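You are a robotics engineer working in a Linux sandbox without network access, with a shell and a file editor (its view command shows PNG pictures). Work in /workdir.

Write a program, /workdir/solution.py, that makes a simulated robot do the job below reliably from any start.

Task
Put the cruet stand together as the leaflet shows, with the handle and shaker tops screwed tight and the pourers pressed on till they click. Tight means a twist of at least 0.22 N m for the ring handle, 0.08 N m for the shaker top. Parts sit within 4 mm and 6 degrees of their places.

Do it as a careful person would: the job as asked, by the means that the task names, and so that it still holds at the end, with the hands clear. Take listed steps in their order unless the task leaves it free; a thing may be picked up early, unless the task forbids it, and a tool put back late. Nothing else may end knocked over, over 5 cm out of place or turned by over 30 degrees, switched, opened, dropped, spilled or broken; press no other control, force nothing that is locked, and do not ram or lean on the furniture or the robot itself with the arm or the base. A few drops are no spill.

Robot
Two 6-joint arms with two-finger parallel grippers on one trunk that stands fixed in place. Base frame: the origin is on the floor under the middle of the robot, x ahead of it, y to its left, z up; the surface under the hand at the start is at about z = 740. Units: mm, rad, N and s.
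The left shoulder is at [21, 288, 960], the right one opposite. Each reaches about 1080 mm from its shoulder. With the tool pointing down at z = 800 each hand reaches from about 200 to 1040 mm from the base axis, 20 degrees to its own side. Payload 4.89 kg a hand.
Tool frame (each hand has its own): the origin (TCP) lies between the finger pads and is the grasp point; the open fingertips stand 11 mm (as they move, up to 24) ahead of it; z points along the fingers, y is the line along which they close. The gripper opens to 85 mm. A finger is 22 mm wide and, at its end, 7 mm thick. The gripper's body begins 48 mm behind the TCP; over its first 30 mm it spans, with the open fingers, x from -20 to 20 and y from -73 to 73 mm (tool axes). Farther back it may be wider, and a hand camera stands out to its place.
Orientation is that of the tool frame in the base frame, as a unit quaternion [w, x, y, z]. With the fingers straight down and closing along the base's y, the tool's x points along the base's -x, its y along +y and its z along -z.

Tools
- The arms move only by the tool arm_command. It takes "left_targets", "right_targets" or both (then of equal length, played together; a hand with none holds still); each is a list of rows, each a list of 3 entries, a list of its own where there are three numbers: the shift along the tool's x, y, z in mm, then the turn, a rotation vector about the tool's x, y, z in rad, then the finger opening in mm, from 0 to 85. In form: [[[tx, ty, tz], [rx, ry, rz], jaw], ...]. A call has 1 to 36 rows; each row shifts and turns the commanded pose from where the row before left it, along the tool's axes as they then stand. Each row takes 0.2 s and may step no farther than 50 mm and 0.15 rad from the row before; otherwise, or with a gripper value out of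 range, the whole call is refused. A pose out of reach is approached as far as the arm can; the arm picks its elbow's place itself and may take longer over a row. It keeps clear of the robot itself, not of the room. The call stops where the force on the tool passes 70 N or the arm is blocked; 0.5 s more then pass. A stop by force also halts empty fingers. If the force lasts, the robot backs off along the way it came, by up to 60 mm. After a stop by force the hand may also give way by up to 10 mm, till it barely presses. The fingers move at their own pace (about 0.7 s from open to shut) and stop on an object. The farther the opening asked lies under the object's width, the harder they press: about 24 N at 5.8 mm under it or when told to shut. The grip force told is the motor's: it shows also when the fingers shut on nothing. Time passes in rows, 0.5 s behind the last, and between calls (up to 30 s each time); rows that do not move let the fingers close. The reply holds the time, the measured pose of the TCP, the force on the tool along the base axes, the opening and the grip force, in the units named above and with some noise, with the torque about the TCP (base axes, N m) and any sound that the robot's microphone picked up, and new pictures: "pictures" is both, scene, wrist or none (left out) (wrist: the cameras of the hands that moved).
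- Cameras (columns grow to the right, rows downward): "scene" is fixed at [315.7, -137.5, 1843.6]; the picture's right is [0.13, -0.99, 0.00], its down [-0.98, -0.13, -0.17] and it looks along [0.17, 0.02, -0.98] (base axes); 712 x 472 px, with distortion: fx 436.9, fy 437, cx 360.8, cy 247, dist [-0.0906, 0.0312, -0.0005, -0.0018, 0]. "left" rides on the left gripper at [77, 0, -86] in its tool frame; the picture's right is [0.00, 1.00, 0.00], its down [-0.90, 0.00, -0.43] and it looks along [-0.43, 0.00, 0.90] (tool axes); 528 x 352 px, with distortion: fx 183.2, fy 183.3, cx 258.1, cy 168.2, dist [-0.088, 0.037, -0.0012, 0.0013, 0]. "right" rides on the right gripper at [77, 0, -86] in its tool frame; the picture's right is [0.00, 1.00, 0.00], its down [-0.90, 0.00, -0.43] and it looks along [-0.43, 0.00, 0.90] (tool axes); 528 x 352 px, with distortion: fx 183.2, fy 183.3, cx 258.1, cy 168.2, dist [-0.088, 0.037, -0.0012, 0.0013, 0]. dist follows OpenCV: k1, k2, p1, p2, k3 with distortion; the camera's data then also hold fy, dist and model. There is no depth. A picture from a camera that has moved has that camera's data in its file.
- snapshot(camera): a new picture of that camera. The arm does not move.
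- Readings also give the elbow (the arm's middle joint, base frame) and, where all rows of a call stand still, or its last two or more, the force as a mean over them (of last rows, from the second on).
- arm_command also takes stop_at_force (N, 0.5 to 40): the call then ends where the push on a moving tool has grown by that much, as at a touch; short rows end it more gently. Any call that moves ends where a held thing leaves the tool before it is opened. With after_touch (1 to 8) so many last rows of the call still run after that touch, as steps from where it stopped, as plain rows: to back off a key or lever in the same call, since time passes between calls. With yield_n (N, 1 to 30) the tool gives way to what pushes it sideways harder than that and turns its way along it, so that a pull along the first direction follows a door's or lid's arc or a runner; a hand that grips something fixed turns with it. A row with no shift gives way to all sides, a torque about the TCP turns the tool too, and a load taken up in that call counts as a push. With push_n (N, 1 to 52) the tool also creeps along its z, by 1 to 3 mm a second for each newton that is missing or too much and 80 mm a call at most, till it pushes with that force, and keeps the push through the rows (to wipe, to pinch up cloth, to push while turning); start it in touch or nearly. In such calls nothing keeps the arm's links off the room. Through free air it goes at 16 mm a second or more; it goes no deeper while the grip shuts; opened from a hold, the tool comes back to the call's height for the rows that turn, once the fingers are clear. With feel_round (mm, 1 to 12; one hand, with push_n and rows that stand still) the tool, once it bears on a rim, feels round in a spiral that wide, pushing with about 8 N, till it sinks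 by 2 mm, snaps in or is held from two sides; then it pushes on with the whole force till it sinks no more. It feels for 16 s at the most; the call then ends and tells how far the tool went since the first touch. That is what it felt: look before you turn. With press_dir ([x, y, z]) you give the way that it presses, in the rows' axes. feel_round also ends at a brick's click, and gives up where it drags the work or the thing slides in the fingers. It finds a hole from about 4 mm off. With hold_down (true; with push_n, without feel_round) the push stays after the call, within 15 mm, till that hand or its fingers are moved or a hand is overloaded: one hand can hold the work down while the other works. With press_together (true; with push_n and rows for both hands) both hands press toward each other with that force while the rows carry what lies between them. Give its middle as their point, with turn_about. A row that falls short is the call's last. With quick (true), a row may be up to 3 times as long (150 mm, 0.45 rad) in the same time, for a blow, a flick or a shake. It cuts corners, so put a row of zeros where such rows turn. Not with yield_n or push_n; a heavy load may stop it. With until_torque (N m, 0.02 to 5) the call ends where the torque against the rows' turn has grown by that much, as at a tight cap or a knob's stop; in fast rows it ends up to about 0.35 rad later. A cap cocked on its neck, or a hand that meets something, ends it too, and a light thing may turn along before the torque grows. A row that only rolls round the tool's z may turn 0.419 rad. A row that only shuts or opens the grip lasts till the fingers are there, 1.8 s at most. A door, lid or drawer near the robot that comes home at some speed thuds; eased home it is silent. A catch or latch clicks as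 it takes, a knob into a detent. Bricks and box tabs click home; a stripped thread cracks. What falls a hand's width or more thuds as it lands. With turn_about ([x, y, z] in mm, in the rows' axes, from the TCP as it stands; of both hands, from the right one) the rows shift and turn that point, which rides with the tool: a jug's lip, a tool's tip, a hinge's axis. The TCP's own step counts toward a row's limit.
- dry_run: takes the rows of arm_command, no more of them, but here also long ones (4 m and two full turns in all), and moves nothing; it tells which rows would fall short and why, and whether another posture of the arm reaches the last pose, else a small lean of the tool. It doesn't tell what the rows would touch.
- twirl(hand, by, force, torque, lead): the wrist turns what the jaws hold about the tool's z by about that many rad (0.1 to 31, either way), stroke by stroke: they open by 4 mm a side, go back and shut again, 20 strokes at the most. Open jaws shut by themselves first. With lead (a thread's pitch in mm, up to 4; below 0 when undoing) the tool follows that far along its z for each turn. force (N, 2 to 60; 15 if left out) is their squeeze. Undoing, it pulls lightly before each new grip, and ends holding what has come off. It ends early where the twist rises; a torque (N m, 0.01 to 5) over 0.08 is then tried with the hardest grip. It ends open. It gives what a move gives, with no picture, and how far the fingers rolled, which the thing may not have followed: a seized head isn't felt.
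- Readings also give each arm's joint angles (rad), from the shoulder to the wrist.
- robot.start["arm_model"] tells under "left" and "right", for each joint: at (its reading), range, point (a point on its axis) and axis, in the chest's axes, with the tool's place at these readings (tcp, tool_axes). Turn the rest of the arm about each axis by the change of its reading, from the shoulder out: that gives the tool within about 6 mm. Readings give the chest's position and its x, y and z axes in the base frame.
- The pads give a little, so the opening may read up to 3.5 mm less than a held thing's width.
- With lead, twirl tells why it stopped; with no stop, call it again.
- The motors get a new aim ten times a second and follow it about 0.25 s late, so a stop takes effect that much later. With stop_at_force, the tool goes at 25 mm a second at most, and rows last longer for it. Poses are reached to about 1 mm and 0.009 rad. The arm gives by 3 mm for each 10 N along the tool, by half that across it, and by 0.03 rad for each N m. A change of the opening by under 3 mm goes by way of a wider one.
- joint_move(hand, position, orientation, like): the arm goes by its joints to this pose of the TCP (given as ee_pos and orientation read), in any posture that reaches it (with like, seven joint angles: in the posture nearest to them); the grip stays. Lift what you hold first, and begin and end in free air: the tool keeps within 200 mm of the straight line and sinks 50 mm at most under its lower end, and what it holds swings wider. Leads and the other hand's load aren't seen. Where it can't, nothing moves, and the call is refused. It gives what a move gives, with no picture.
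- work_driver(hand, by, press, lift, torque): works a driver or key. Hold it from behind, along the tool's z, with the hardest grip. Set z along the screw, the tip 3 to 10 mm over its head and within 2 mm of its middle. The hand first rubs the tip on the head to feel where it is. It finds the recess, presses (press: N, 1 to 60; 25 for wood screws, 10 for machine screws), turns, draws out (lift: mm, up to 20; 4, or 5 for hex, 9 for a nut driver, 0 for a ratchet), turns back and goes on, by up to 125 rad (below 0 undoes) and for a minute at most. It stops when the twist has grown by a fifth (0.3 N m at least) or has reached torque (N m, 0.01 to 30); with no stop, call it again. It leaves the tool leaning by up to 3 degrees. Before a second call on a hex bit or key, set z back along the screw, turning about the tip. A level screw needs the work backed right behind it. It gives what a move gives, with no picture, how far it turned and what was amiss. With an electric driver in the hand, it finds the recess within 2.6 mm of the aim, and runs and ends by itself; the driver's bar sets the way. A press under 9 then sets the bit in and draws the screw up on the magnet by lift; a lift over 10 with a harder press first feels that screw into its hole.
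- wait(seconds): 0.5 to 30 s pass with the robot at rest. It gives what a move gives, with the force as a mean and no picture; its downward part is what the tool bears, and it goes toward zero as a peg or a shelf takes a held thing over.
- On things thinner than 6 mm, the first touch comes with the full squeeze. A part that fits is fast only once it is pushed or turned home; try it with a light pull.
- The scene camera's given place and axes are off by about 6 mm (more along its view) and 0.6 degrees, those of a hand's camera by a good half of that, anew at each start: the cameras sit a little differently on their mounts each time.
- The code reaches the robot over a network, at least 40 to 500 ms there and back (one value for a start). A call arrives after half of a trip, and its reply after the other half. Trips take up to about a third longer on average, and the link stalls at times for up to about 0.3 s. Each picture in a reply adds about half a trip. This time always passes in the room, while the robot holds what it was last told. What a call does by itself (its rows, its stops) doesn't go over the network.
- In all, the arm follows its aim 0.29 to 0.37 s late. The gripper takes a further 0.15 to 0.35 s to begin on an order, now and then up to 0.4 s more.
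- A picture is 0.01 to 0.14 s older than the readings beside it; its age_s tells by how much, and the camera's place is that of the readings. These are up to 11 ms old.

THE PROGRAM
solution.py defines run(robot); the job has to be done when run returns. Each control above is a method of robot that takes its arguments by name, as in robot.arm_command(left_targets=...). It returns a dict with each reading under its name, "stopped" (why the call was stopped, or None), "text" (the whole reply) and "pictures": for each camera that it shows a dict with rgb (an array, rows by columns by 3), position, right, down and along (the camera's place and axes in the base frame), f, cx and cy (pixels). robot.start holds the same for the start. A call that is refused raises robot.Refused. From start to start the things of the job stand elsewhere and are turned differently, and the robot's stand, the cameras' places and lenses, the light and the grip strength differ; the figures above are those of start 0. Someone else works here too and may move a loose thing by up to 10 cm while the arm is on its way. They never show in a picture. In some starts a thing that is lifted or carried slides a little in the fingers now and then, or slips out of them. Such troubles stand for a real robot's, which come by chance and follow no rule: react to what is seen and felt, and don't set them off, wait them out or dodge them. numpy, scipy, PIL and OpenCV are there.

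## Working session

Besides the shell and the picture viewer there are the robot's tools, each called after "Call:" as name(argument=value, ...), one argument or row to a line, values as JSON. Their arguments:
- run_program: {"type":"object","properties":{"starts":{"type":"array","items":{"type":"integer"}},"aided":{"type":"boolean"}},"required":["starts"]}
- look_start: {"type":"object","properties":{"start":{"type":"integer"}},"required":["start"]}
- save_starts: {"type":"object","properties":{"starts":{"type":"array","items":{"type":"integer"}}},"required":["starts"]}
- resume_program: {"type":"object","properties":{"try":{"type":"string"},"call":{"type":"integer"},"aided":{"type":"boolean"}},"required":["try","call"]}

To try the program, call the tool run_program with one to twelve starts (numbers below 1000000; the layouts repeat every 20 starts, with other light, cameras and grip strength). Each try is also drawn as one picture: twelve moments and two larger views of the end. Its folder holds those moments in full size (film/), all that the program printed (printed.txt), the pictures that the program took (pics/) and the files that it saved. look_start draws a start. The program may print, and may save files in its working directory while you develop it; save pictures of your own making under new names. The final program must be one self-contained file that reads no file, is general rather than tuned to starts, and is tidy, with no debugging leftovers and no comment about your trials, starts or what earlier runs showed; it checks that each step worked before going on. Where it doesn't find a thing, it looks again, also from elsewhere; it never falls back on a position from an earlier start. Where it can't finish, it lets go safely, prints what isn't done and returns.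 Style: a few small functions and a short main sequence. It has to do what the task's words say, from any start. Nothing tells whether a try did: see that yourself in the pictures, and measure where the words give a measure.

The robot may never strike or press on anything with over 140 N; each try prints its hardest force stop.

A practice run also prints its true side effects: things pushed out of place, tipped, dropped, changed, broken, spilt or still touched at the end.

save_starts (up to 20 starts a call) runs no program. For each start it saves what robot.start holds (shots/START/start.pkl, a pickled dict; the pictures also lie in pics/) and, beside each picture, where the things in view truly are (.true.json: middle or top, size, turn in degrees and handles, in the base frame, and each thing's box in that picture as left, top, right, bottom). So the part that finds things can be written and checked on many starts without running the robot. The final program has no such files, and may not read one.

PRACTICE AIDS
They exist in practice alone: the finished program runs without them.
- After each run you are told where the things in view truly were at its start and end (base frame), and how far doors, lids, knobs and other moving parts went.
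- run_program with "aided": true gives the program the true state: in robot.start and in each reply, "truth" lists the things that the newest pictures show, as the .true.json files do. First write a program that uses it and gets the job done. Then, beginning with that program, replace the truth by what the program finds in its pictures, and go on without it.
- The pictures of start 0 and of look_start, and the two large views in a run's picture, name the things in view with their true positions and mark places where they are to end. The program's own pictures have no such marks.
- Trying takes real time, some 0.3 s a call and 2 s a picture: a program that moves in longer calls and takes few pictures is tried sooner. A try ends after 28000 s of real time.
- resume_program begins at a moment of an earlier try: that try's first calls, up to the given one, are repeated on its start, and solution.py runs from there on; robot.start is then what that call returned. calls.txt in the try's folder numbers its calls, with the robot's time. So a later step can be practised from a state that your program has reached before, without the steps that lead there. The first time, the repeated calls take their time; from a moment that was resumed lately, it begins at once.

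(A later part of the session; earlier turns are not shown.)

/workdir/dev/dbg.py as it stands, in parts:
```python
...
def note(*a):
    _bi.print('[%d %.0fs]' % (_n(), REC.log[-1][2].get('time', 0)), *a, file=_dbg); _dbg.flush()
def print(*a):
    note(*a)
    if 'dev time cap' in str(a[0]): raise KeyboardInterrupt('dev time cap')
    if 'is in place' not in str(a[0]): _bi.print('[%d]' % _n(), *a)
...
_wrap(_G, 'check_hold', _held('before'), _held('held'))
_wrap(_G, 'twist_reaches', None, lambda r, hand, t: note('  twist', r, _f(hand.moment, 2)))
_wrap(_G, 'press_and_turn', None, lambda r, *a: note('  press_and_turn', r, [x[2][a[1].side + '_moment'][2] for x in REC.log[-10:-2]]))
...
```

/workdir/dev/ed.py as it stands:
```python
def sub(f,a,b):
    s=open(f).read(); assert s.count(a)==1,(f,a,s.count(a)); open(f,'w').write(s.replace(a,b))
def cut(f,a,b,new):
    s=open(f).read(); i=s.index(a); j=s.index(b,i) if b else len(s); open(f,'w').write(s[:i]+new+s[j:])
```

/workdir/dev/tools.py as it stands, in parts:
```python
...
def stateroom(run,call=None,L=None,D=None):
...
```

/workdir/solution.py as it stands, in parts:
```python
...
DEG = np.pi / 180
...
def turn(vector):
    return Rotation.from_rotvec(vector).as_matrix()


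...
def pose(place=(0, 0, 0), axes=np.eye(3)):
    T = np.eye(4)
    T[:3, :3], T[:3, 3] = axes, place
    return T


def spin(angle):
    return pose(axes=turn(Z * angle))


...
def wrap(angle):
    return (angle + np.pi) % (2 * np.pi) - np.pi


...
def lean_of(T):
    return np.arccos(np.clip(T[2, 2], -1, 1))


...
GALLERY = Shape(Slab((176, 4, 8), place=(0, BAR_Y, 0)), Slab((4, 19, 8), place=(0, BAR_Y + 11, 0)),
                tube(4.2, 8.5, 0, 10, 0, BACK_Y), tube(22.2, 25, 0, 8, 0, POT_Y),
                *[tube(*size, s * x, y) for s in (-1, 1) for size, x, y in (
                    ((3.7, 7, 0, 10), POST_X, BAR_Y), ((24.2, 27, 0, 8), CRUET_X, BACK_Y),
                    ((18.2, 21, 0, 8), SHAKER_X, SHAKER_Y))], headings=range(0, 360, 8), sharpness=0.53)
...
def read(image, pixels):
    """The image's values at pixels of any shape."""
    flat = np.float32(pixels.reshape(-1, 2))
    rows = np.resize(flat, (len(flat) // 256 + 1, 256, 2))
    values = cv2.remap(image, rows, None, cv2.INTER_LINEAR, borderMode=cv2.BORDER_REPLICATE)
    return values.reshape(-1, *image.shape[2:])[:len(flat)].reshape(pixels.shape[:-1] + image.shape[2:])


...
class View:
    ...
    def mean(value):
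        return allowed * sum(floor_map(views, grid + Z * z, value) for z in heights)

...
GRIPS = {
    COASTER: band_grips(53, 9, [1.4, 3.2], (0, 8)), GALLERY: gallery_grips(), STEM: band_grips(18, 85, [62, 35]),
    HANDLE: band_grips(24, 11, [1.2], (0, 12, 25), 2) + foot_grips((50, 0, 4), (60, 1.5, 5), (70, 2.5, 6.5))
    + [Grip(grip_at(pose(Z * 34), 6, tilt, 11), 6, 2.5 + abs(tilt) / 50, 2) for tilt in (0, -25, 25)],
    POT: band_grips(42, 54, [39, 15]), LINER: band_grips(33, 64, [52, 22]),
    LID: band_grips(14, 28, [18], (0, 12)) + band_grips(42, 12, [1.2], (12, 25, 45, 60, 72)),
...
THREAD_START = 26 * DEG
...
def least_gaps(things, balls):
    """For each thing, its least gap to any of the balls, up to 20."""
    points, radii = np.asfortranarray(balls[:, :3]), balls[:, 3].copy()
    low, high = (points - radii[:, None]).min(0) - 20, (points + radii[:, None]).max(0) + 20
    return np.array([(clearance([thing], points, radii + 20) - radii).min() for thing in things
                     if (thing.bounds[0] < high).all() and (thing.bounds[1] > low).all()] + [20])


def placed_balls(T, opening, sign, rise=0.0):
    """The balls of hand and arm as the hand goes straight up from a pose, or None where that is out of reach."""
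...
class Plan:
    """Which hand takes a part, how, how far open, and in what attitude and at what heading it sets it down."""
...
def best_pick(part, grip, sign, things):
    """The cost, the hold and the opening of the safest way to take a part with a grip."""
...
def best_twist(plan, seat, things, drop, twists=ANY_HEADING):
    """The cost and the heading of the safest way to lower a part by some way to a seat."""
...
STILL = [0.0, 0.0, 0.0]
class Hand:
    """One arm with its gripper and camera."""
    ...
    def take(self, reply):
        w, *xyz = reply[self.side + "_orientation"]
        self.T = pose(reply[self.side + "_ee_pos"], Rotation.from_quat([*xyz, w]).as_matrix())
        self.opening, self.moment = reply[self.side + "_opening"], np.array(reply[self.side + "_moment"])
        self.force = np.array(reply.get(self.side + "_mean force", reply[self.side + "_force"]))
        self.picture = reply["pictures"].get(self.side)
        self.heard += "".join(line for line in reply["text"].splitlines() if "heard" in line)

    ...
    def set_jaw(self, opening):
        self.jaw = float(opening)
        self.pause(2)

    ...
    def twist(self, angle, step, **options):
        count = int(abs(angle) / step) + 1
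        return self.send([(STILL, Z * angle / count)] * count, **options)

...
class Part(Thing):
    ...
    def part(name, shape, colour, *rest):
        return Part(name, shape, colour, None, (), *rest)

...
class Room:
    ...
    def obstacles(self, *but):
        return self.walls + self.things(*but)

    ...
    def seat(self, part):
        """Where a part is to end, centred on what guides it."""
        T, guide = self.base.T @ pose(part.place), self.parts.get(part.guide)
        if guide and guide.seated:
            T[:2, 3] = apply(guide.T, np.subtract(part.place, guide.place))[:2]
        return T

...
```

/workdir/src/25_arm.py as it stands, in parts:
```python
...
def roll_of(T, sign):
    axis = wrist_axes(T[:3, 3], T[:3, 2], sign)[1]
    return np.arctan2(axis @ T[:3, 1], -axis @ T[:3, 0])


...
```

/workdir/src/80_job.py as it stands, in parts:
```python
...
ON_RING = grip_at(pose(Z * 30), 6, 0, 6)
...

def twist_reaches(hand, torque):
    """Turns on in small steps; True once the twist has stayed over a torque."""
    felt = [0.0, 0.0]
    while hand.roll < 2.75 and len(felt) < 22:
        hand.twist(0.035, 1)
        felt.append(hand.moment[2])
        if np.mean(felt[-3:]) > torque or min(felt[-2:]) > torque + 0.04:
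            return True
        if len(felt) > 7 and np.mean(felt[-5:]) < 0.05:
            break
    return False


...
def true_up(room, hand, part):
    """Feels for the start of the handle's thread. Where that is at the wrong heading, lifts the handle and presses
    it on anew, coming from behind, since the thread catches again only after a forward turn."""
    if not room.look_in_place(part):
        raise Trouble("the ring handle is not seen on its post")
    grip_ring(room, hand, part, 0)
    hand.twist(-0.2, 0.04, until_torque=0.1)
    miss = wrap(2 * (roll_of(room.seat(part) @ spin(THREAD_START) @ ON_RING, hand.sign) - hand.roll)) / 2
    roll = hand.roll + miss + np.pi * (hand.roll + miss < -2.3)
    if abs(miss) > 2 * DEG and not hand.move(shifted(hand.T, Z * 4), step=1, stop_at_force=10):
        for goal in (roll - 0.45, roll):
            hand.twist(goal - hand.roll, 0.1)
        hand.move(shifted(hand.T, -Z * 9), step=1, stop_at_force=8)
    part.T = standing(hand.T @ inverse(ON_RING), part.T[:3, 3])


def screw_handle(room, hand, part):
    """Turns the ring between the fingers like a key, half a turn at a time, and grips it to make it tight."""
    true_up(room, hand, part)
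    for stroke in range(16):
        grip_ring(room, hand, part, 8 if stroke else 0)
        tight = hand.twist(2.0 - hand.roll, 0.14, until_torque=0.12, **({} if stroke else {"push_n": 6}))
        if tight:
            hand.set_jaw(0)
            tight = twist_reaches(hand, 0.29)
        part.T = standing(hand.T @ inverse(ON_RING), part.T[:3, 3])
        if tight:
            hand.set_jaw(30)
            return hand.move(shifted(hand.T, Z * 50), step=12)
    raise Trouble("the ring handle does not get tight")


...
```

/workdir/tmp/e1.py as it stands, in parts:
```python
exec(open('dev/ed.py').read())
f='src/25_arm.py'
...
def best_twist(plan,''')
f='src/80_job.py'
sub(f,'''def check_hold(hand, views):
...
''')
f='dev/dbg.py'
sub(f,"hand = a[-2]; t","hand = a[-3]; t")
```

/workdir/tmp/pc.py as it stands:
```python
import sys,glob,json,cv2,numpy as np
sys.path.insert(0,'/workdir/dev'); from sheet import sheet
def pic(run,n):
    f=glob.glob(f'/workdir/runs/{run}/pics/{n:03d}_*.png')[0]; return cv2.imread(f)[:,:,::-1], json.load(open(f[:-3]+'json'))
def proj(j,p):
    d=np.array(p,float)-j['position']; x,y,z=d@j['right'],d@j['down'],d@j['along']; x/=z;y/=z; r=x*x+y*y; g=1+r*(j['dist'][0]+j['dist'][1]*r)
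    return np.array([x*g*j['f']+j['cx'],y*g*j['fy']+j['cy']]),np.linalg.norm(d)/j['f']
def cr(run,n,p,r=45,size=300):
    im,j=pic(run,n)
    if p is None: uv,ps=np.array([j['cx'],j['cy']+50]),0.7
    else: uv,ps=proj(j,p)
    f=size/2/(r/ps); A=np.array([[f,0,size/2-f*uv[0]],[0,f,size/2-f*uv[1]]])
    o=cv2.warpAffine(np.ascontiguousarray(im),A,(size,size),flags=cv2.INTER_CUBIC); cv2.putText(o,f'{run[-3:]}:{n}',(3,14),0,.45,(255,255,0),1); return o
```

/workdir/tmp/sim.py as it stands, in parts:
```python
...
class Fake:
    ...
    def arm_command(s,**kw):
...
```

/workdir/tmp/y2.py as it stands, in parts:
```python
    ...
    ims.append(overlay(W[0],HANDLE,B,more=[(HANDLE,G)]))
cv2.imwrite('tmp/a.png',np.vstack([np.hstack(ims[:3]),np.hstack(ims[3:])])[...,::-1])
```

View /workdir/runs/036_start442/film.png

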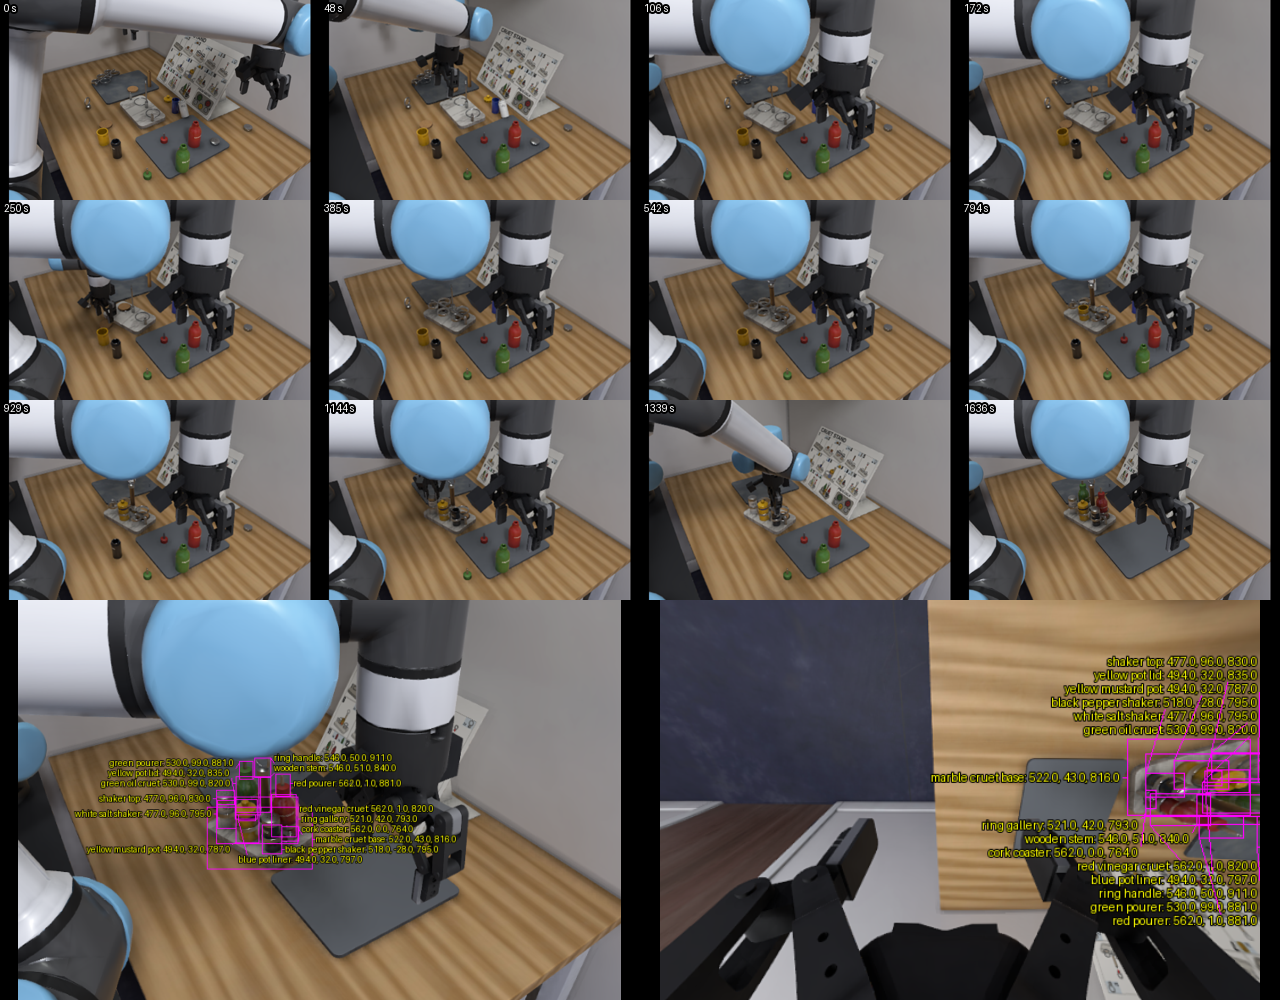

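View /workdir/runs/036_start447/film.png

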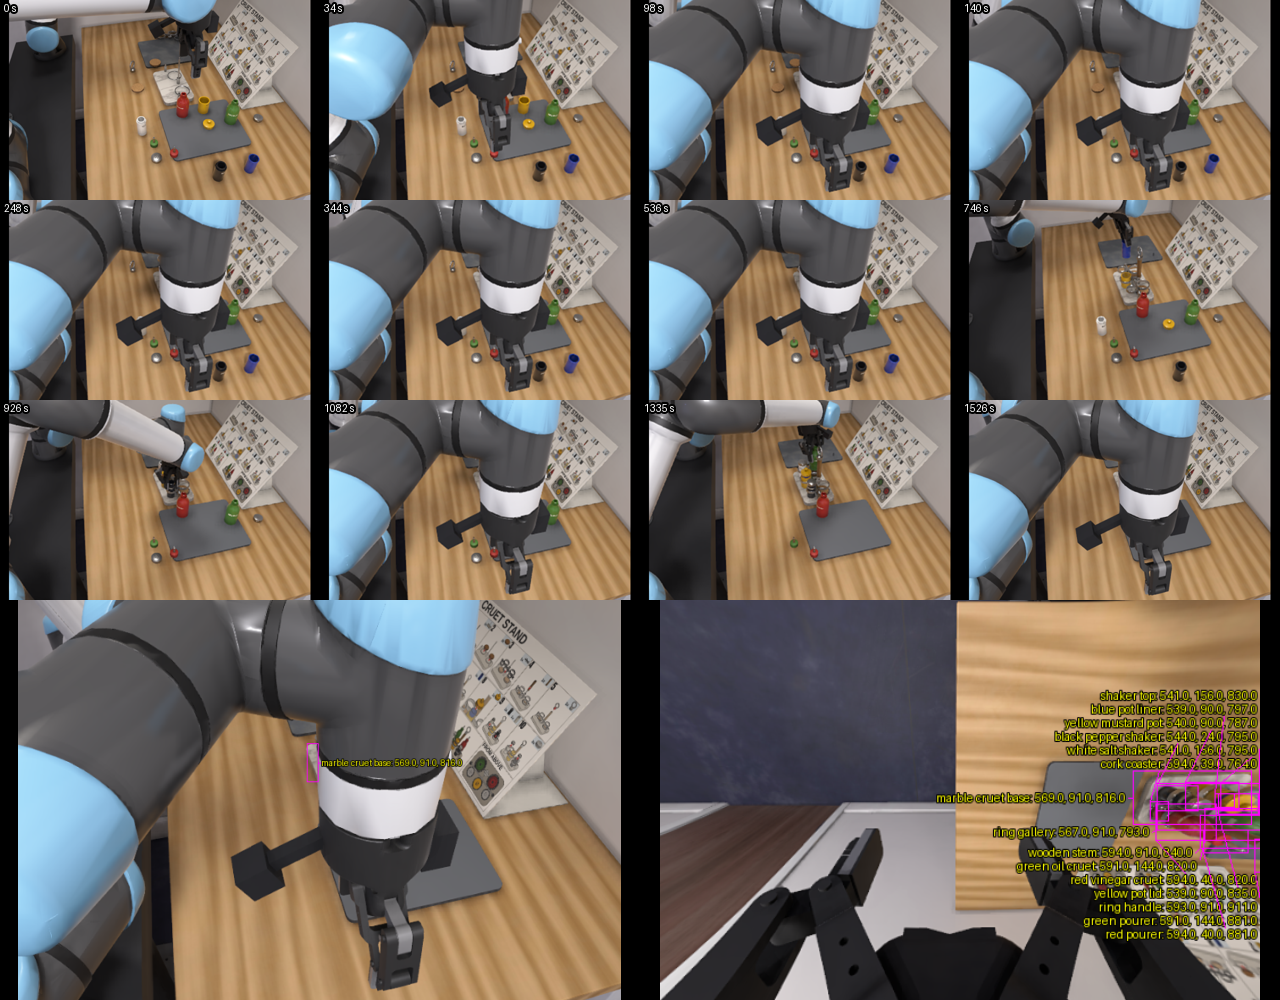

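```bash
cd /workdir; ls runs/036_start447/pics/*.png | xargs -n1 basename | tr '\n' ' ' | cut -c1-2600; echo; awk '{print $1,$2}' runs/036_start447/calls.txt | sed -n 130,260p | awk '{printf "%s:%.1f ",$1,$2-p; p=$2}'; cat dev/handle2.py | head -60
```

```text
000_left.png 000_right.png 000_scene.png 005_left.png 007_left.png 010_left.png 012_left.png 015_left.png 017_left.png 020_left.png 022_left.png 025_left.png 031_right.png 033_right.png 036_right.png 038_right.png 041_right.png 043_right.png 046_right.png 049_right.png 051_right.png 058_left.png 061_left.png 063_left.png 068_left.png 076_left.png 078_left.png 087_left.png 090_left.png 092_left.png 096_left.png 103_left.png 105_left.png 112_left.png 115_left.png 117_left.png 121_left.png 130_left.png 132_left.png 144_left.png 146_left.png 149_left.png 152_left.png 163_left.png 166_left.png 168_left.png 170_left.png 173_left.png 175_left.png 178_left.png 185_left.png 187_left.png 196_left.png 199_left.png 201_left.png 204_left.png 214_left.png 216_left.png 222_left.png 224_left.png 226_left.png 229_left.png 231_left.png 233_left.png 235_left.png 237_left.png 303_left.png 305_left.png 307_left.png 310_left.png 316_left.png 318_left.png 326_left.png 328_left.png 332_right.png 334_right.png 336_right.png 339_right.png 349_right.png 351_right.png 360_right.png 362_right.png 364_right.png 368_right.png 375_right.png 377_right.png 385_right.png 388_right.png 390_right.png 393_right.png 400_right.png 402_right.png 409_right.png 411_right.png 413_right.png 416_right.png 422_right.png 424_right.png 433_right.png 435_right.png 437_right.png 440_right.png 447_right.png 449_right.png 457_right.png 459_right.png 462_left.png 464_left.png 508_left.png 510_left.png 513_right.png 515_right.png 518_right.png 521_right.png 529_right.png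 531_right.png 541_right.png 543_right.png 589_right.png 591_right.png 593_right.png 596_right.png 602_right.png 604_right.png 612_right.png 614_right.png 616_right.png 619_right.png 627_right.png 629_right.png 636_right.png 639_right.png 641_right.png 644_right.png 651_right.png 653_right.png 662_right.png 664_right.png 666_right.png 671_right.png 677_right.png 679_right.png 686_right.png 688_right.png 

130:297.4 131:4.7 132:2.1 133:4.8 134:1.0 135:5.1 136:0.8 137:3.5 138:0.9 139:6.3 140:0.8 141:4.6 142:0.9 143:2.0 144:4.3 145:0.9 146:1.0 147:2.7 148:1.5 149:1.5 150:3.3 151:0.9 152:2.0 153:0.9 154:2.0 155:0.9 156:7.9 157:6.9 158:1.8 159:1.5 160:3.8 161:1.7 162:6.2 163:0.9 164:5.6 165:1.0 166:2.0 167:4.5 168:0.9 169:1.0 170:0.9 171:4.5 172:0.9 173:0.9 174:1.7 175:2.1 176:5.4 177:0.9 178:2.0 179:0.8 180:1.0 181:1.9 182:1.5 183:5.9 184:2.0 185:4.9 186:0.9 187:4.8 188:0.9 189:11.8 190:0.9 191:6.2 192:1.0 193:4.0 194:0.9 195:4.8 196:0.9 197:4.8 198:0.9 199:8.0 200:0.9 201:1.7 202:2.7 203:2.1 204:1.9 205:1.7 206:6.1 207:1.7 208:2.4 209:1.7 210:0.9 211:0.9 212:1.9 213:2.7 214:2.1 215:2.9 216:0.9 217:0.9 218:0.9 219:1.7 220:5.3 221:1.9 222:2.9 223:1.7 224:5.3 225:1.9 226:2.9 227:2.1 228:5.3 229:1.9 230:2.9 231:1.9 232:5.3 233:1.9 234:2.9 235:1.9 236:5.3 237:1.9 238:2.9 239:1.9 240:5.3 241:2.1 242:2.9 243:2.0 244:5.4 245:2.1 246:2.9 247:1.9 248:4.0 249:1.5 250:0.9 251:0.9 252:0.9 253:0.9 254:0.9 255:1.7 256:1.7 257:5.8 258:1.7 259:6.2 260:0.9 

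# ---- development only: stop after the handle; put it on at a wrong heading
def to_do(room): return [p for p in list(room.parts.values())[2:5] if not p.done]
_put_in = put_in
def put_in(room, part, plan):
    if part.shape is HANDLE:
        off = [4, 6, -5, 9, -12, 30, -30, 70, -80][int(abs(REC.start["left_ee_pos"][0]) * 10) % 9] * DEG
        r = roll_of(room.seat(part) @ spin(plan.twist) @ plan.hold, plan.hand.sign)
        off = -off if abs(r - off) > 2.6 else off
        plan.twist += off; print('OFFSET %.0f' % (off / DEG))
    return _put_in(room, part, plan)
def _ring(tag, room, part):
    for _, _, r in REC.log[::-1][:12]:
        ts = {t['name']: t for t in r.get('truth') or []}
        if 'ring handle' in ts and 'marble cruet base' in ts:
            true = (ts['ring handle']['yaw'] - ts['marble cruet base']['yaw'] + 90) % 180 - 90
            D = inverse(room.base.T) @ part.T
            return print(tag, 'true %.0f believed %.1f' % (true, (np.degrees(np.arctan2(D[1, 0], D[0, 0])) + 90) % 180 - 90))
_wrap(Room, 'look_in_place', lambda room, part: part.shape is HANDLE and _ring('far', room, part), lambda r, room, part: part.shape is HANDLE and _ring('close %s' % r, room, part))
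def _after(r, room, hand, part):
    hand.pause(pictures='wrist'); _ring('trued', room, part)
_wrap(_G, 'true_up', None, _after)
_wrap(_G, 'fasten', None, lambda r, room, part: _ring('end', room, part))
```

```bash
cd /workdir; cat > dev/ex14.py <<'E'


def run(robot):
    for s in ('left', 'right'):
        robot.start['pictures'].setdefault(s, dict(position=[0, 0, 0], right=X, down=Y, along=Z))
    hand = Hand(robot, 'left'); hand.jaw = 0.0
    def head(): return (np.degrees(np.arctan2(hand.T[1, 0], hand.T[0, 0])) + 88 + 90) % 180 - 90
    def state(tag):
        r = robot.arm_command(left_targets=[[STILL, STILL, hand.jaw]] * 2, pictures='wrist'); hand.take(r)
        ts = {t['name']: t for t in r['truth']}; h = ts.get('ring handle'); b = ts.get('marble cruet base')
        print(tag, 'z %.1f head %.1f roll %.2f' % (hand.T[2, 3], head(), hand.roll), 'o', hand.opening, 'Fz', hand.force[2], 'Mz', hand.moment[2], '|', h and (h['centre'], (h['yaw'] + 88 + 90) % 180 - 90, h['tilt']), b and b['yaw'], hand.heard); hand.heard = ''
    state('start')
    hand.set_jaw(58); state('open'); hand.set_jaw(0); state('closed')
    for stroke in range(16):
        tight = hand.twist(2.0 - hand.roll, 0.14, until_torque=0.12, **({} if stroke else {"push_n": 6}))
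        if stroke == 0 or tight: state('stroke %d' % stroke)
        if tight:
            hand.set_jaw(0); state('gripped')
            for k in range(12):
                hand.twist(0.035, 1); print('  head %.1f Mz %.2f' % (head(), hand.moment[2]))
                if hand.moment[2] > 0.4: break
            state('tight'); hand.set_jaw(30); state('open'); break
        hand.set_jaw(58); hand.twist((hand.roll + 2.2) % np.pi - 2.2 - hand.roll, 0.3); hand.set_jaw(8)
E
cat src/*.py dev/ex14.py > solution.py
```

```text
(no output)
```

Call:
resume_program(
  try="036_start447",
  call=208,
  aided=true,
)

```text
start 447: the program ran to its end; ended at 635 s after 56 calls; force stops 0; side effects: none; picture: runs/037_start447/film.png
truly, at the start (base frame, mm): marble cruet base middle [568.0, 91.0, 816.0], turned -88.0 degrees; ring gallery middle [672.0, 493.0, 753.0], turned 150.0 degrees; wooden stem middle [727.0, 285.0, 791.0], turned -89.0 degrees; cork coaster middle [424.0, 119.0, 744.0], turned 65.0 degrees; green oil cruet middle [723.0, -149.0, 800.0], turned 159.0 degrees; cork coaster middle [533.0, 266.0, 753.0], turned -146.0 degrees; red vinegar cruet middle [561.0, -72.0, 800.0], turned -56.0 degrees; white salt shaker middle [399.0, -116.0, 775.0], turned -152.0 degrees; black pepper shaker middle [593.0, -350.0, 775.0], turned 33.0 degrees; yellow mustard pot middle [643.0, -74.0, 776.0], turned 46.0 degrees; blue pot liner middle [701.0, -350.0, 772.0], turned 39.0 degrees; yellow pot lid middle [637.0, -150.0, 763.0], turned 169.0 degrees; ring handle middle [423.0, 247.0, 768.0], turned 51.0 degrees; green pourer middle [428.0, -180.0, 760.0], turned 124.0 degrees; red pourer middle [482.0, -241.0, 769.0], turned 103.0 degrees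; shaker top middle [833.0, -162.0, 747.0], turned 151.0 degrees
truly, at the end (base frame, mm): marble cruet base middle [568.0, 91.0, 816.0], turned -89.0 degrees; ring gallery middle [567.0, 92.0, 793.0], turned -89.0 degrees; wooden stem middle [593.0, 91.0, 840.0], turned -133.0 degrees; cork coaster middle [593.0, 40.0, 764.0], turned 37.0 degrees; green oil cruet middle [723.0, -149.0, 800.0], turned 159.0 degrees; cork coaster middle [591.0, 144.0, 764.0], turned -176.0 degrees; red vinegar cruet middle [561.0, -72.0, 800.0], turned -56.0 degrees; white salt shaker middle [399.0, -116.0, 775.0], turned -152.0 degrees; black pepper shaker middle [593.0, -350.0, 775.0], turned 33.0 degrees; yellow mustard pot middle [643.0, -74.0, 776.0], turned 46.0 degrees; blue pot liner middle [701.0, -350.0, 772.0], turned 39.0 degrees; yellow pot lid middle [637.0, -150.0, 763.0], turned 169.0 degrees; ring handle middle [593.0, 92.0, 911.0], turned 87.0 degrees; green pourer middle [428.0, -180.0, 760.0], turned 124.0 degrees; red pourer middle [482.0, -241.0, 769.0], turned 103.0 degrees; shaker top middle [833.0, -162.0, 747.0], turned 151.0 degrees
start z 930.4 head 26.8 roll 0.73 o 6.0 Fz 0.63 Mz -0.01 | ([593.0, 91.0, 915.0], 27.0, 0) -88.0 
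open z 930.7 head 26.8 roll 0.73 o 58.4 Fz -0.15 Mz 0.01 | ([593.0, 91.0, 915.0], 27.0, 0) -88.0 
closed z 930.4 head 26.8 roll 0.73 o 5.7 Fz -0.01 Mz -0.03 | ([593.0, 92.0, 915.0], 27.0, 0) -88.0 
stroke 0 z 930.2 head -45.8 roll 2.00 o 5.7 Fz 6.39 Mz 0.04 | ([593.0, 92.0, 915.0], -46.0, 0) -88.0 
stroke 8 z 927.5 head 15.5 roll 0.93 o 7.3 Fz -0.25 Mz -0.02 | ([593.0, 92.0, 911.0], 14.0, 0) -88.0 
gripped z 927.5 head 15.4 roll 0.93 o 5.7 Fz -0.16 Mz -0.07 | ([593.0, 92.0, 911.0], 15.0, 0) -88.0 
  head 13.8 Mz 0.23
  head 12.1 Mz 0.21
  head 9.9 Mz 0.24
  head 8.2 Mz 0.29
  head 6.0 Mz 0.31
  head 4.0 Mz 0.36
  head 2.0 Mz 0.31
  head -0.1 Mz 0.25
  head -1.9 Mz 0.37
  head -3.8 Mz 0.39
  head -5.6 Mz 0.50
tight z 927.6 head -5.8 roll 1.30 o 5.7 Fz 2.81 Mz 0.36 | ([593.0, 92.0, 911.0], -5.0, 0) -89.0 
open z 927.3 head -6.5 roll 1.31 o 30.1 Fz 0.22 Mz 0.01 | ([593.0, 92.0, 911.0], -5.0, 0) -89.0
```

```bash
cd /workdir; cp tmp/solution_036.py solution.py; cat > tmp/e2.py <<'E'
exec(open('dev/ed.py').read())
f='src/80_job.py'
cut(f,"def twist_reaches(hand, torque):","        if len(felt) > 7",'''def short_of(hand, T):
    """How far the wrist has still to roll to a pose on the ring, which is the same every half turn."""
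    return wrap(2 * (roll_of(T, hand.sign) - hand.roll)) / 2


def twist_reaches(hand, torque, lined_up):
    """Turns on in small steps; True once the twist has stayed over a torque, or over a third more than that
    while the hand is short of a pose."""
    felt = [0.0, 0.0]
    while hand.roll < 2.75 and len(felt) < 22:
        hand.twist(0.035, 1)
        felt.append(hand.moment[2])
        enough = torque * (4 / 3 if short_of(hand, lined_up) > 1.5 * DEG else 1)
        if np.mean(felt[-3:]) > enough or min(felt[-2:]) > enough + 0.04:
            return True
''')
sub(f,"miss = wrap(2 * (roll_of(room.seat(part) @ spin(THREAD_START) @ ON_RING, hand.sign) - hand.roll)) / 2","miss = short_of(hand, room.seat(part) @ spin(THREAD_START) @ ON_RING)")
sub(f,"twist_reaches(hand, 0.29)","twist_reaches(hand, 0.29, room.seat(part) @ ON_RING)")
sub('dev/dbg.py',"lambda r, hand, t: note('  twist'","lambda r, hand, *t: note('  twist'")
E
python3 tmp/e2.py
cat > tmp/q4.py <<'E'
exec(open('dev/tools.py').read())
new=arm_balls
src=open('tmp/src_035/25_arm.py').read(); g=dict(globals()); exec(src,g); old=g['arm_balls']
room=stateroom('033_start410'); part=room.parts['gallery']
for n in ('left coaster','right coaster'): p=room.parts[n]; p.T=room.seat(p); p.seated=True
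print(room.area, part.middle, lean_of(part.T))
for tag,fn in (('old',old),('new',new)):
    globals()['arm_balls']=fn
    for h in room.hands:
        for gi,grip in enumerate(GRIPS[GALLERY]):
            c,hold,o=best_pick(part,grip,h.sign,room.obstacles(part))
            if c<np.inf:
                plan=Plan(h,grip,hold,o,np.eye(4)); pl,_=best_twist(plan,room.seat(part),room.obstacles(part),120,[0.0])
                T=part.T@hold; b=placed_balls(T,o,h.sign,40)
                print(tag,h.side,gi,'%.2f %.2f'%(c,pl),'roll %.2f'%roll_of(T,h.sign),[(t.name,round(least_gaps([t],b).min(),1)) for t in room.obstacles(part) if least_gaps([t],b).min()<12])
E
python3 tmp/q4.py; ls runs/036_start450/pics/*.png | xargs -n1 basename | tr '\n' ' ' | cut -c1-2200
```

```text
[[ 350. -415.]
 [1135.  775.]] [783.85 448.11 754.  ] 0.0
old left 0 1.11 inf roll -0.16 [('table', np.float64(11.6)), ('board', np.float64(2.6))]
old left 1 1.08 0.78 roll -0.16 [('table', np.float64(11.7)), ('board', np.float64(2.7))]
old left 2 1.19 inf roll -0.15 [('table', np.float64(11.7)), ('board', np.float64(2.7))]
old left 3 1.01 0.45 roll -0.17 [('table', np.float64(11.7)), ('board', np.float64(2.7))]
old left 4 1.23 inf roll -0.14 [('table', np.float64(11.7)), ('board', np.float64(2.7))]
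old left 5 1.00 0.35 roll -0.17 [('table', np.float64(11.8)), ('board', np.float64(2.8))]
old left 6 1.28 inf roll -0.14 [('table', np.float64(11.8)), ('board', np.float64(2.8))]
old left 14 1.26 0.68 roll 1.33 [('table', np.float64(11.6)), ('board', np.float64(2.6))]
old left 15 1.25 inf roll 1.37 [('table', np.float64(11.7)), ('board', np.float64(2.7))]
old left 16 1.31 0.57 roll 1.30 [('table', np.float64(11.7)), ('board', np.float64(2.7))]
old left 17 1.21 inf roll 1.40 [('table', np.float64(11.7)), ('board', np.float64(2.7))]
old left 18 1.32 0.54 roll 1.26 [('table', np.float64(11.7)), ('board', np.float64(2.7))]
old left 19 1.20 inf roll 1.43 [('table', np.float64(11.8)), ('board', np.float64(2.8))]
old left 20 1.35 0.51 roll 1.23 [('table', np.float64(11.8)), ('board', np.float64(2.8))]
old left 21 1.29 inf roll -1.81 [('table', np.float64(11.6)), ('board', np.float64(2.6))]
old left 22 1.46 0.87 roll -1.85 [('table', np.float64(11.7)), ('board', np.float64(2.7)), ('stem', np.float64(8.3))]
old left 23 1.28 inf roll -1.77 [('table', np.float64(11.7)), ('board', np.float64(2.7))]
old left 25 1.23 inf roll -1.74 [('table', np.float64(11.7)), ('board', np.float64(2.7))]
old left 27 1.22 inf roll -1.72 [('table', np.float64(11.8)), ('board', np.float64(2.8))]
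new left 0 1.11 inf roll -0.16 [('table', np.float64(11.6)), ('board', np.float64(2.6))]
new left 1 1.08 0.78 roll -0.16 [('table', np.float64(11.7)), ('board', np.float64(2.7))]
new left 2 1.19 inf roll -0.15 [('table', np.float64(11.7)), ('board', np.float64(2.7))]
new left 3 1.01 0.45 roll -0.17 [('table', np.float64(11.7)), ('board', np.float64(2.7))]
new left 4 1.23 inf roll -0.14 [('table', np.float64(11.7)), ('board', np.float64(2.7))]
new left 5 1.00 0.35 roll -0.17 [('table', np.float64(11.8)), ('board', np.float64(2.8))]
new left 6 1.28 inf roll -0.14 [('table', np.float64(11.8)), ('board', np.float64(2.8))]
new left 14 1.26 0.68 roll 1.33 [('table', np.float64(11.6)), ('board', np.float64(2.6))]
new left 15 1.26 inf roll 1.37 [('table', np.float64(11.7)), ('board', np.float64(2.7))]
new left 16 1.31 0.57 roll 1.30 [('table', np.float64(11.7)), ('board', np.float64(2.7))]
new left 17 1.21 inf roll 1.40 [('table', np.float64(11.7)), ('board', np.float64(2.7))]
new left 18 1.32 0.54 roll 1.26 [('table', np.float64(11.7)), ('board', np.float64(2.7))]
new left 19 1.20 inf roll 1.43 [('table', np.float64(11.8)), ('board', np.float64(2.8))]
new left 20 1.36 0.51 roll 1.23 [('table', np.float64(11.8)), ('board', np.float64(2.8))]
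new left 21 1.29 inf roll -1.81 [('table', np.float64(11.6)), ('board', np.float64(2.6))]
new left 22 1.46 0.87 roll -1.85 [('table', np.float64(11.7)), ('board', np.float64(2.7)), ('stem', np.float64(8.3))]
new left 23 1.28 inf roll -1.77 [('table', np.float64(11.7)), ('board', np.float64(2.7))]
new left 25 1.23 inf roll -1.74 [('table', np.float64(11.7)), ('board', np.float64(2.7))]
new left 27 1.22 inf roll -1.72 [('table', np.float64(11.8)), ('board', np.float64(2.8))]
000_left.png 000_right.png 000_scene.png 005_left.png 007_left.png 010_left.png 013_left.png 015_left.png 018_left.png 021_left.png 024_left.png 026_left.png 032_right.png 035_right.png 037_right.png 040_right.png 042_right.png 045_right.png 047_right.png 050_right.png 053_right.png 059_left.png 065_left.png 074_left.png 076_left.png 084_left.png 086_left.png 089_left.png 094_left.png 1001_left.png 1003_left.png 1011_left.png 1014_left.png 1016_left.png 101_left.png 1020_left.png 1026_left.png 1028_left.png 1034_left.png 1036_left.png 1038_left.png 103_left.png 1042_left.png 1048_left.png 1050_left.png 1056_left.png 1058_left.png 114_left.png 116_left.png 119_left.png 123_left.png 133_left.png 135_left.png 142_left.png 146_left.png 153_left.png 155_left.png 165_left.png 168_left.png 170_left.png 172_left.png 175_left.png 178_left.png 185_left.png 187_left.png 193_left.png 197_left.png 211_left.png 213_left.png 216_left.png 218_left.png 220_left.png 222_left.png 225_left.png 230_left.png 232_left.png 235_left.png 237_left.png 239_left.png 241_left.png 245_left.png 247_left.png 249_left.png 251_left.png 254_left.png 256_left.png 261_left.png 263_left.png 266_left.png 268_left.png 270_left.png 272_left.png 276_left.png 282_left.png 284_left.png 296_left.png 298_left.png 300_left.png 304_left.png 315_left.png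 317_left.png 320_left.png 322_left.png 324_left.png 326_left.png 328_left.png 331_left.png 335_left.png 344_left.png 346_left.png 353_left.png 356_left.png 367_left.png 370_left.png 372_left.png 374_left.png 376_left.png 378_left.png 380_left.png 383_left.png 386_left.png 392_left.png 394_left.png 400_left.png 404_left.png 414_left.png 416_left.png 418_left.png 420_left.png 423_left.png 425_left.png 428_left.png 435_left.png 437_left.png 448_left.png 450_left.png 452_left.png 455_left.png 466_left.png 468_left.png 470_left.png 472_left.png 474_left.png 476_left.png 479_left.png 489_left.png 491_left.png 500_left.png 502_left.png 504_left.png 506_left.png 508_left.png 566_left.png 568_left.png 571_right.png 575_right.png 584_right.png 586_right.png 594_left.png 597_left.png 604_left.png 606_left.png 613_left.png 615_left.png 618_right.png 621_right.png 623_right
```

View /workdir/runs/036_start450/film.png

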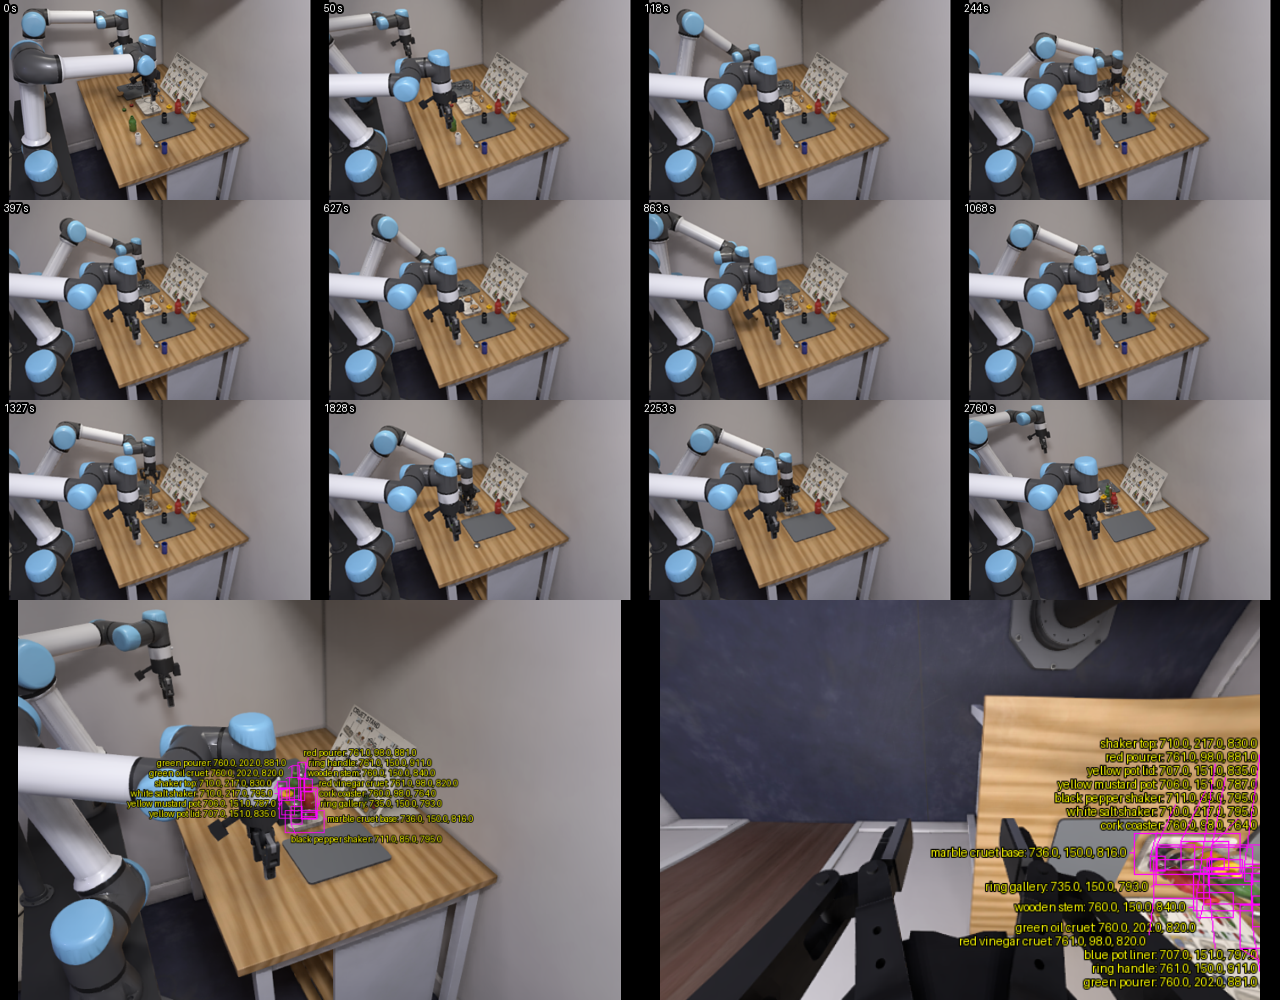

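```bash
cd /workdir; cat > tmp/q5.py <<'E'
exec(open('tmp/pc.py').read())
r='036_start450'
ims=[]
for n in (165,168,170,172,175,178,185,187,193,197,211,213,216,218,220,222,225,230,232,235,237,239,241,245):
    im,j=pic(r,n); im=np.ascontiguousarray(cv2.resize(im,(396,264),interpolation=cv2.INTER_AREA)); cv2.putText(im,str(n),(3,14),0,.5,(255,255,0),1); ims.append(im)
rows=[np.hstack(ims[i:i+4]) for i in range(0,24,4)]
cv2.imwrite('tmp/a.png',np.vstack(rows)[:,:,::-1])
E
python3 tmp/q5.py
```

```text
(no output)
```

View /workdir/tmp/a.png

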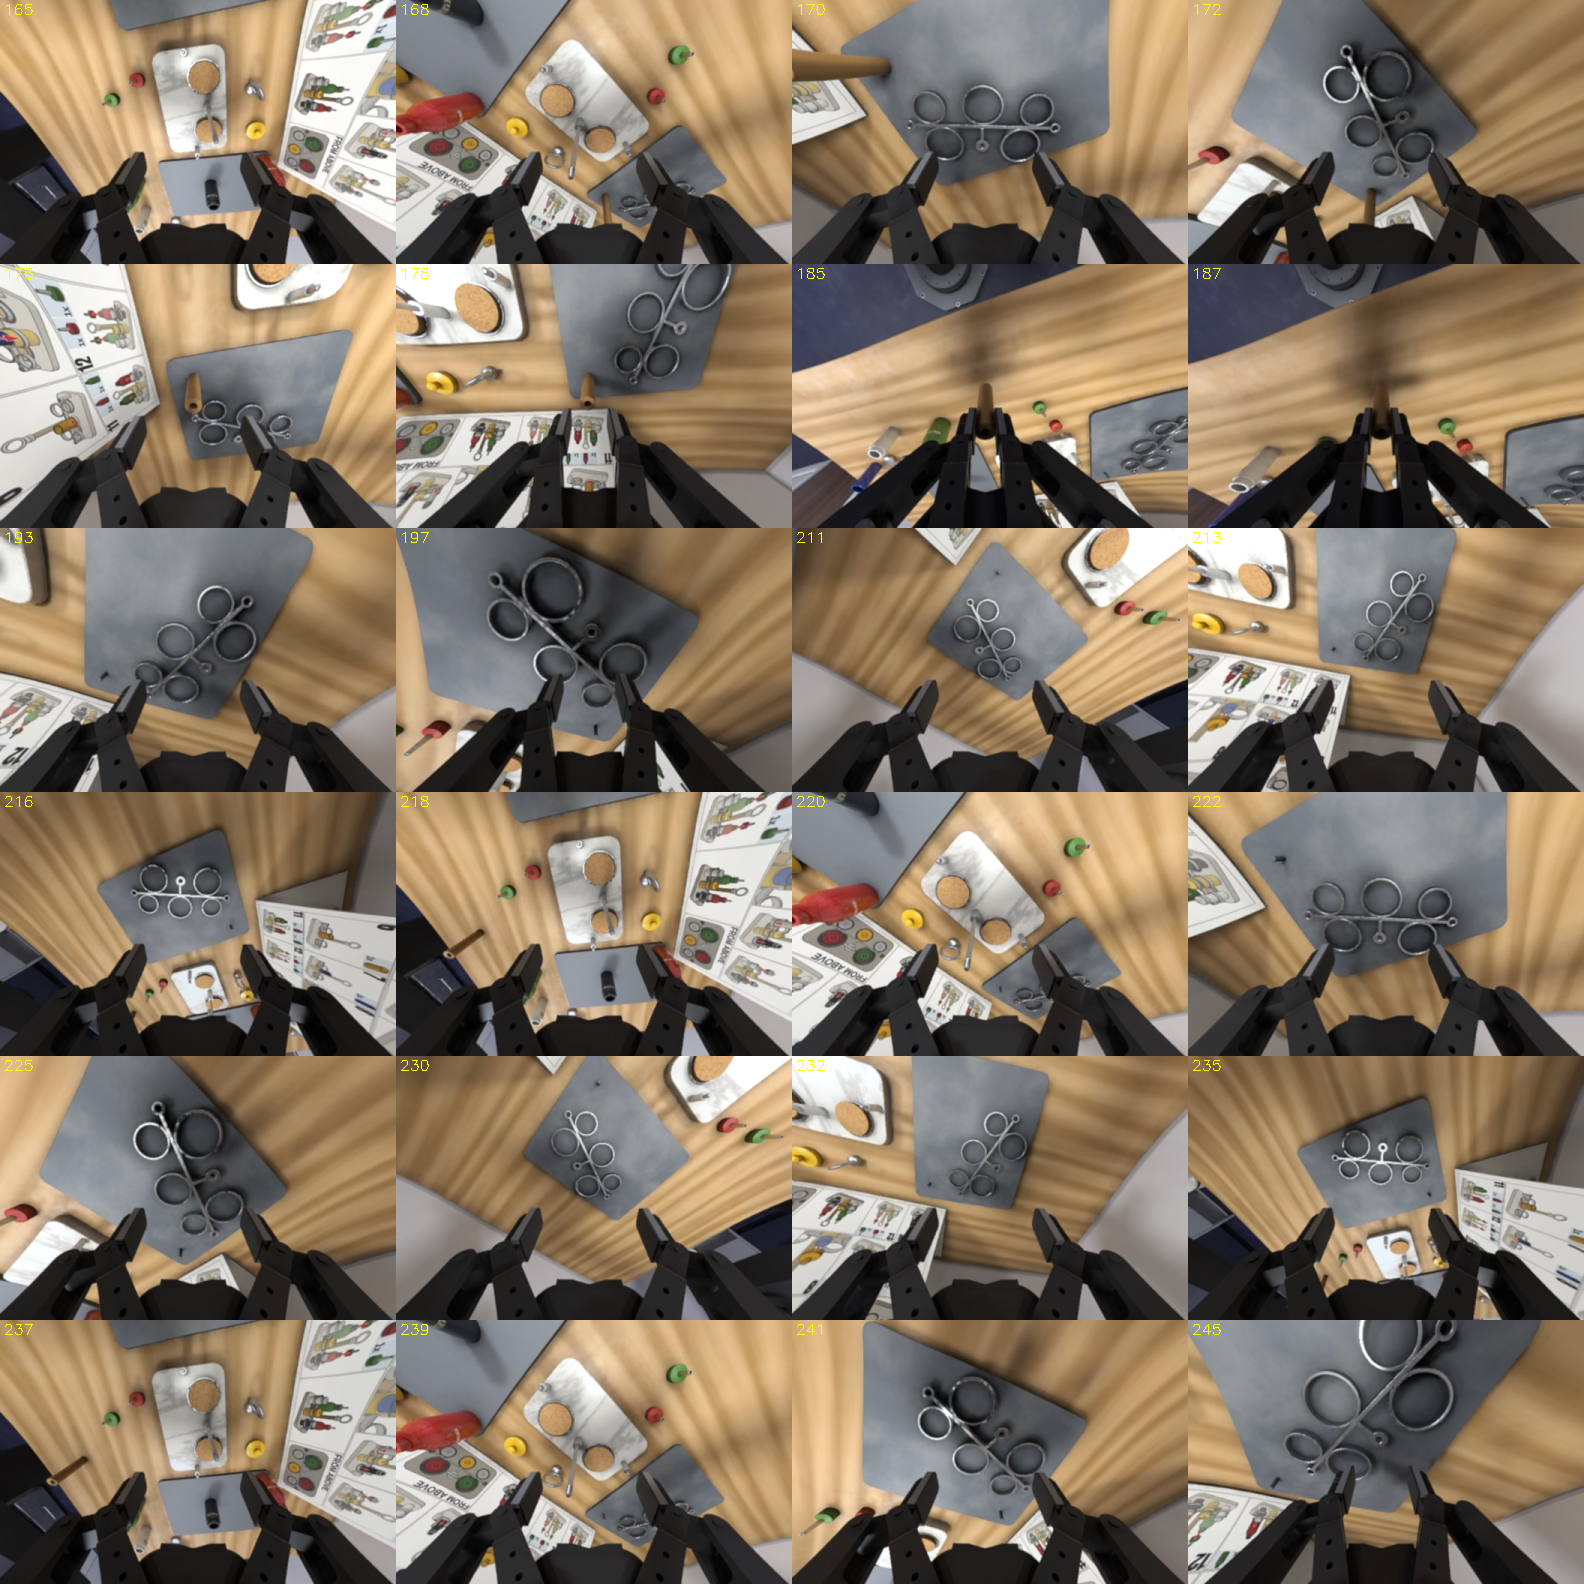

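Call:
save_starts(
  starts=[450,446,448],
)

```text
shots/450: start.pkl, pics/000_scene.true.json, pics/000_right.true.json, pics/000_left.true.json
shots/446: start.pkl, pics/000_scene.true.json, pics/000_right.true.json, pics/000_left.true.json
shots/448: start.pkl, pics/000_scene.true.json, pics/000_right.true.json, pics/000_left.true.json
```

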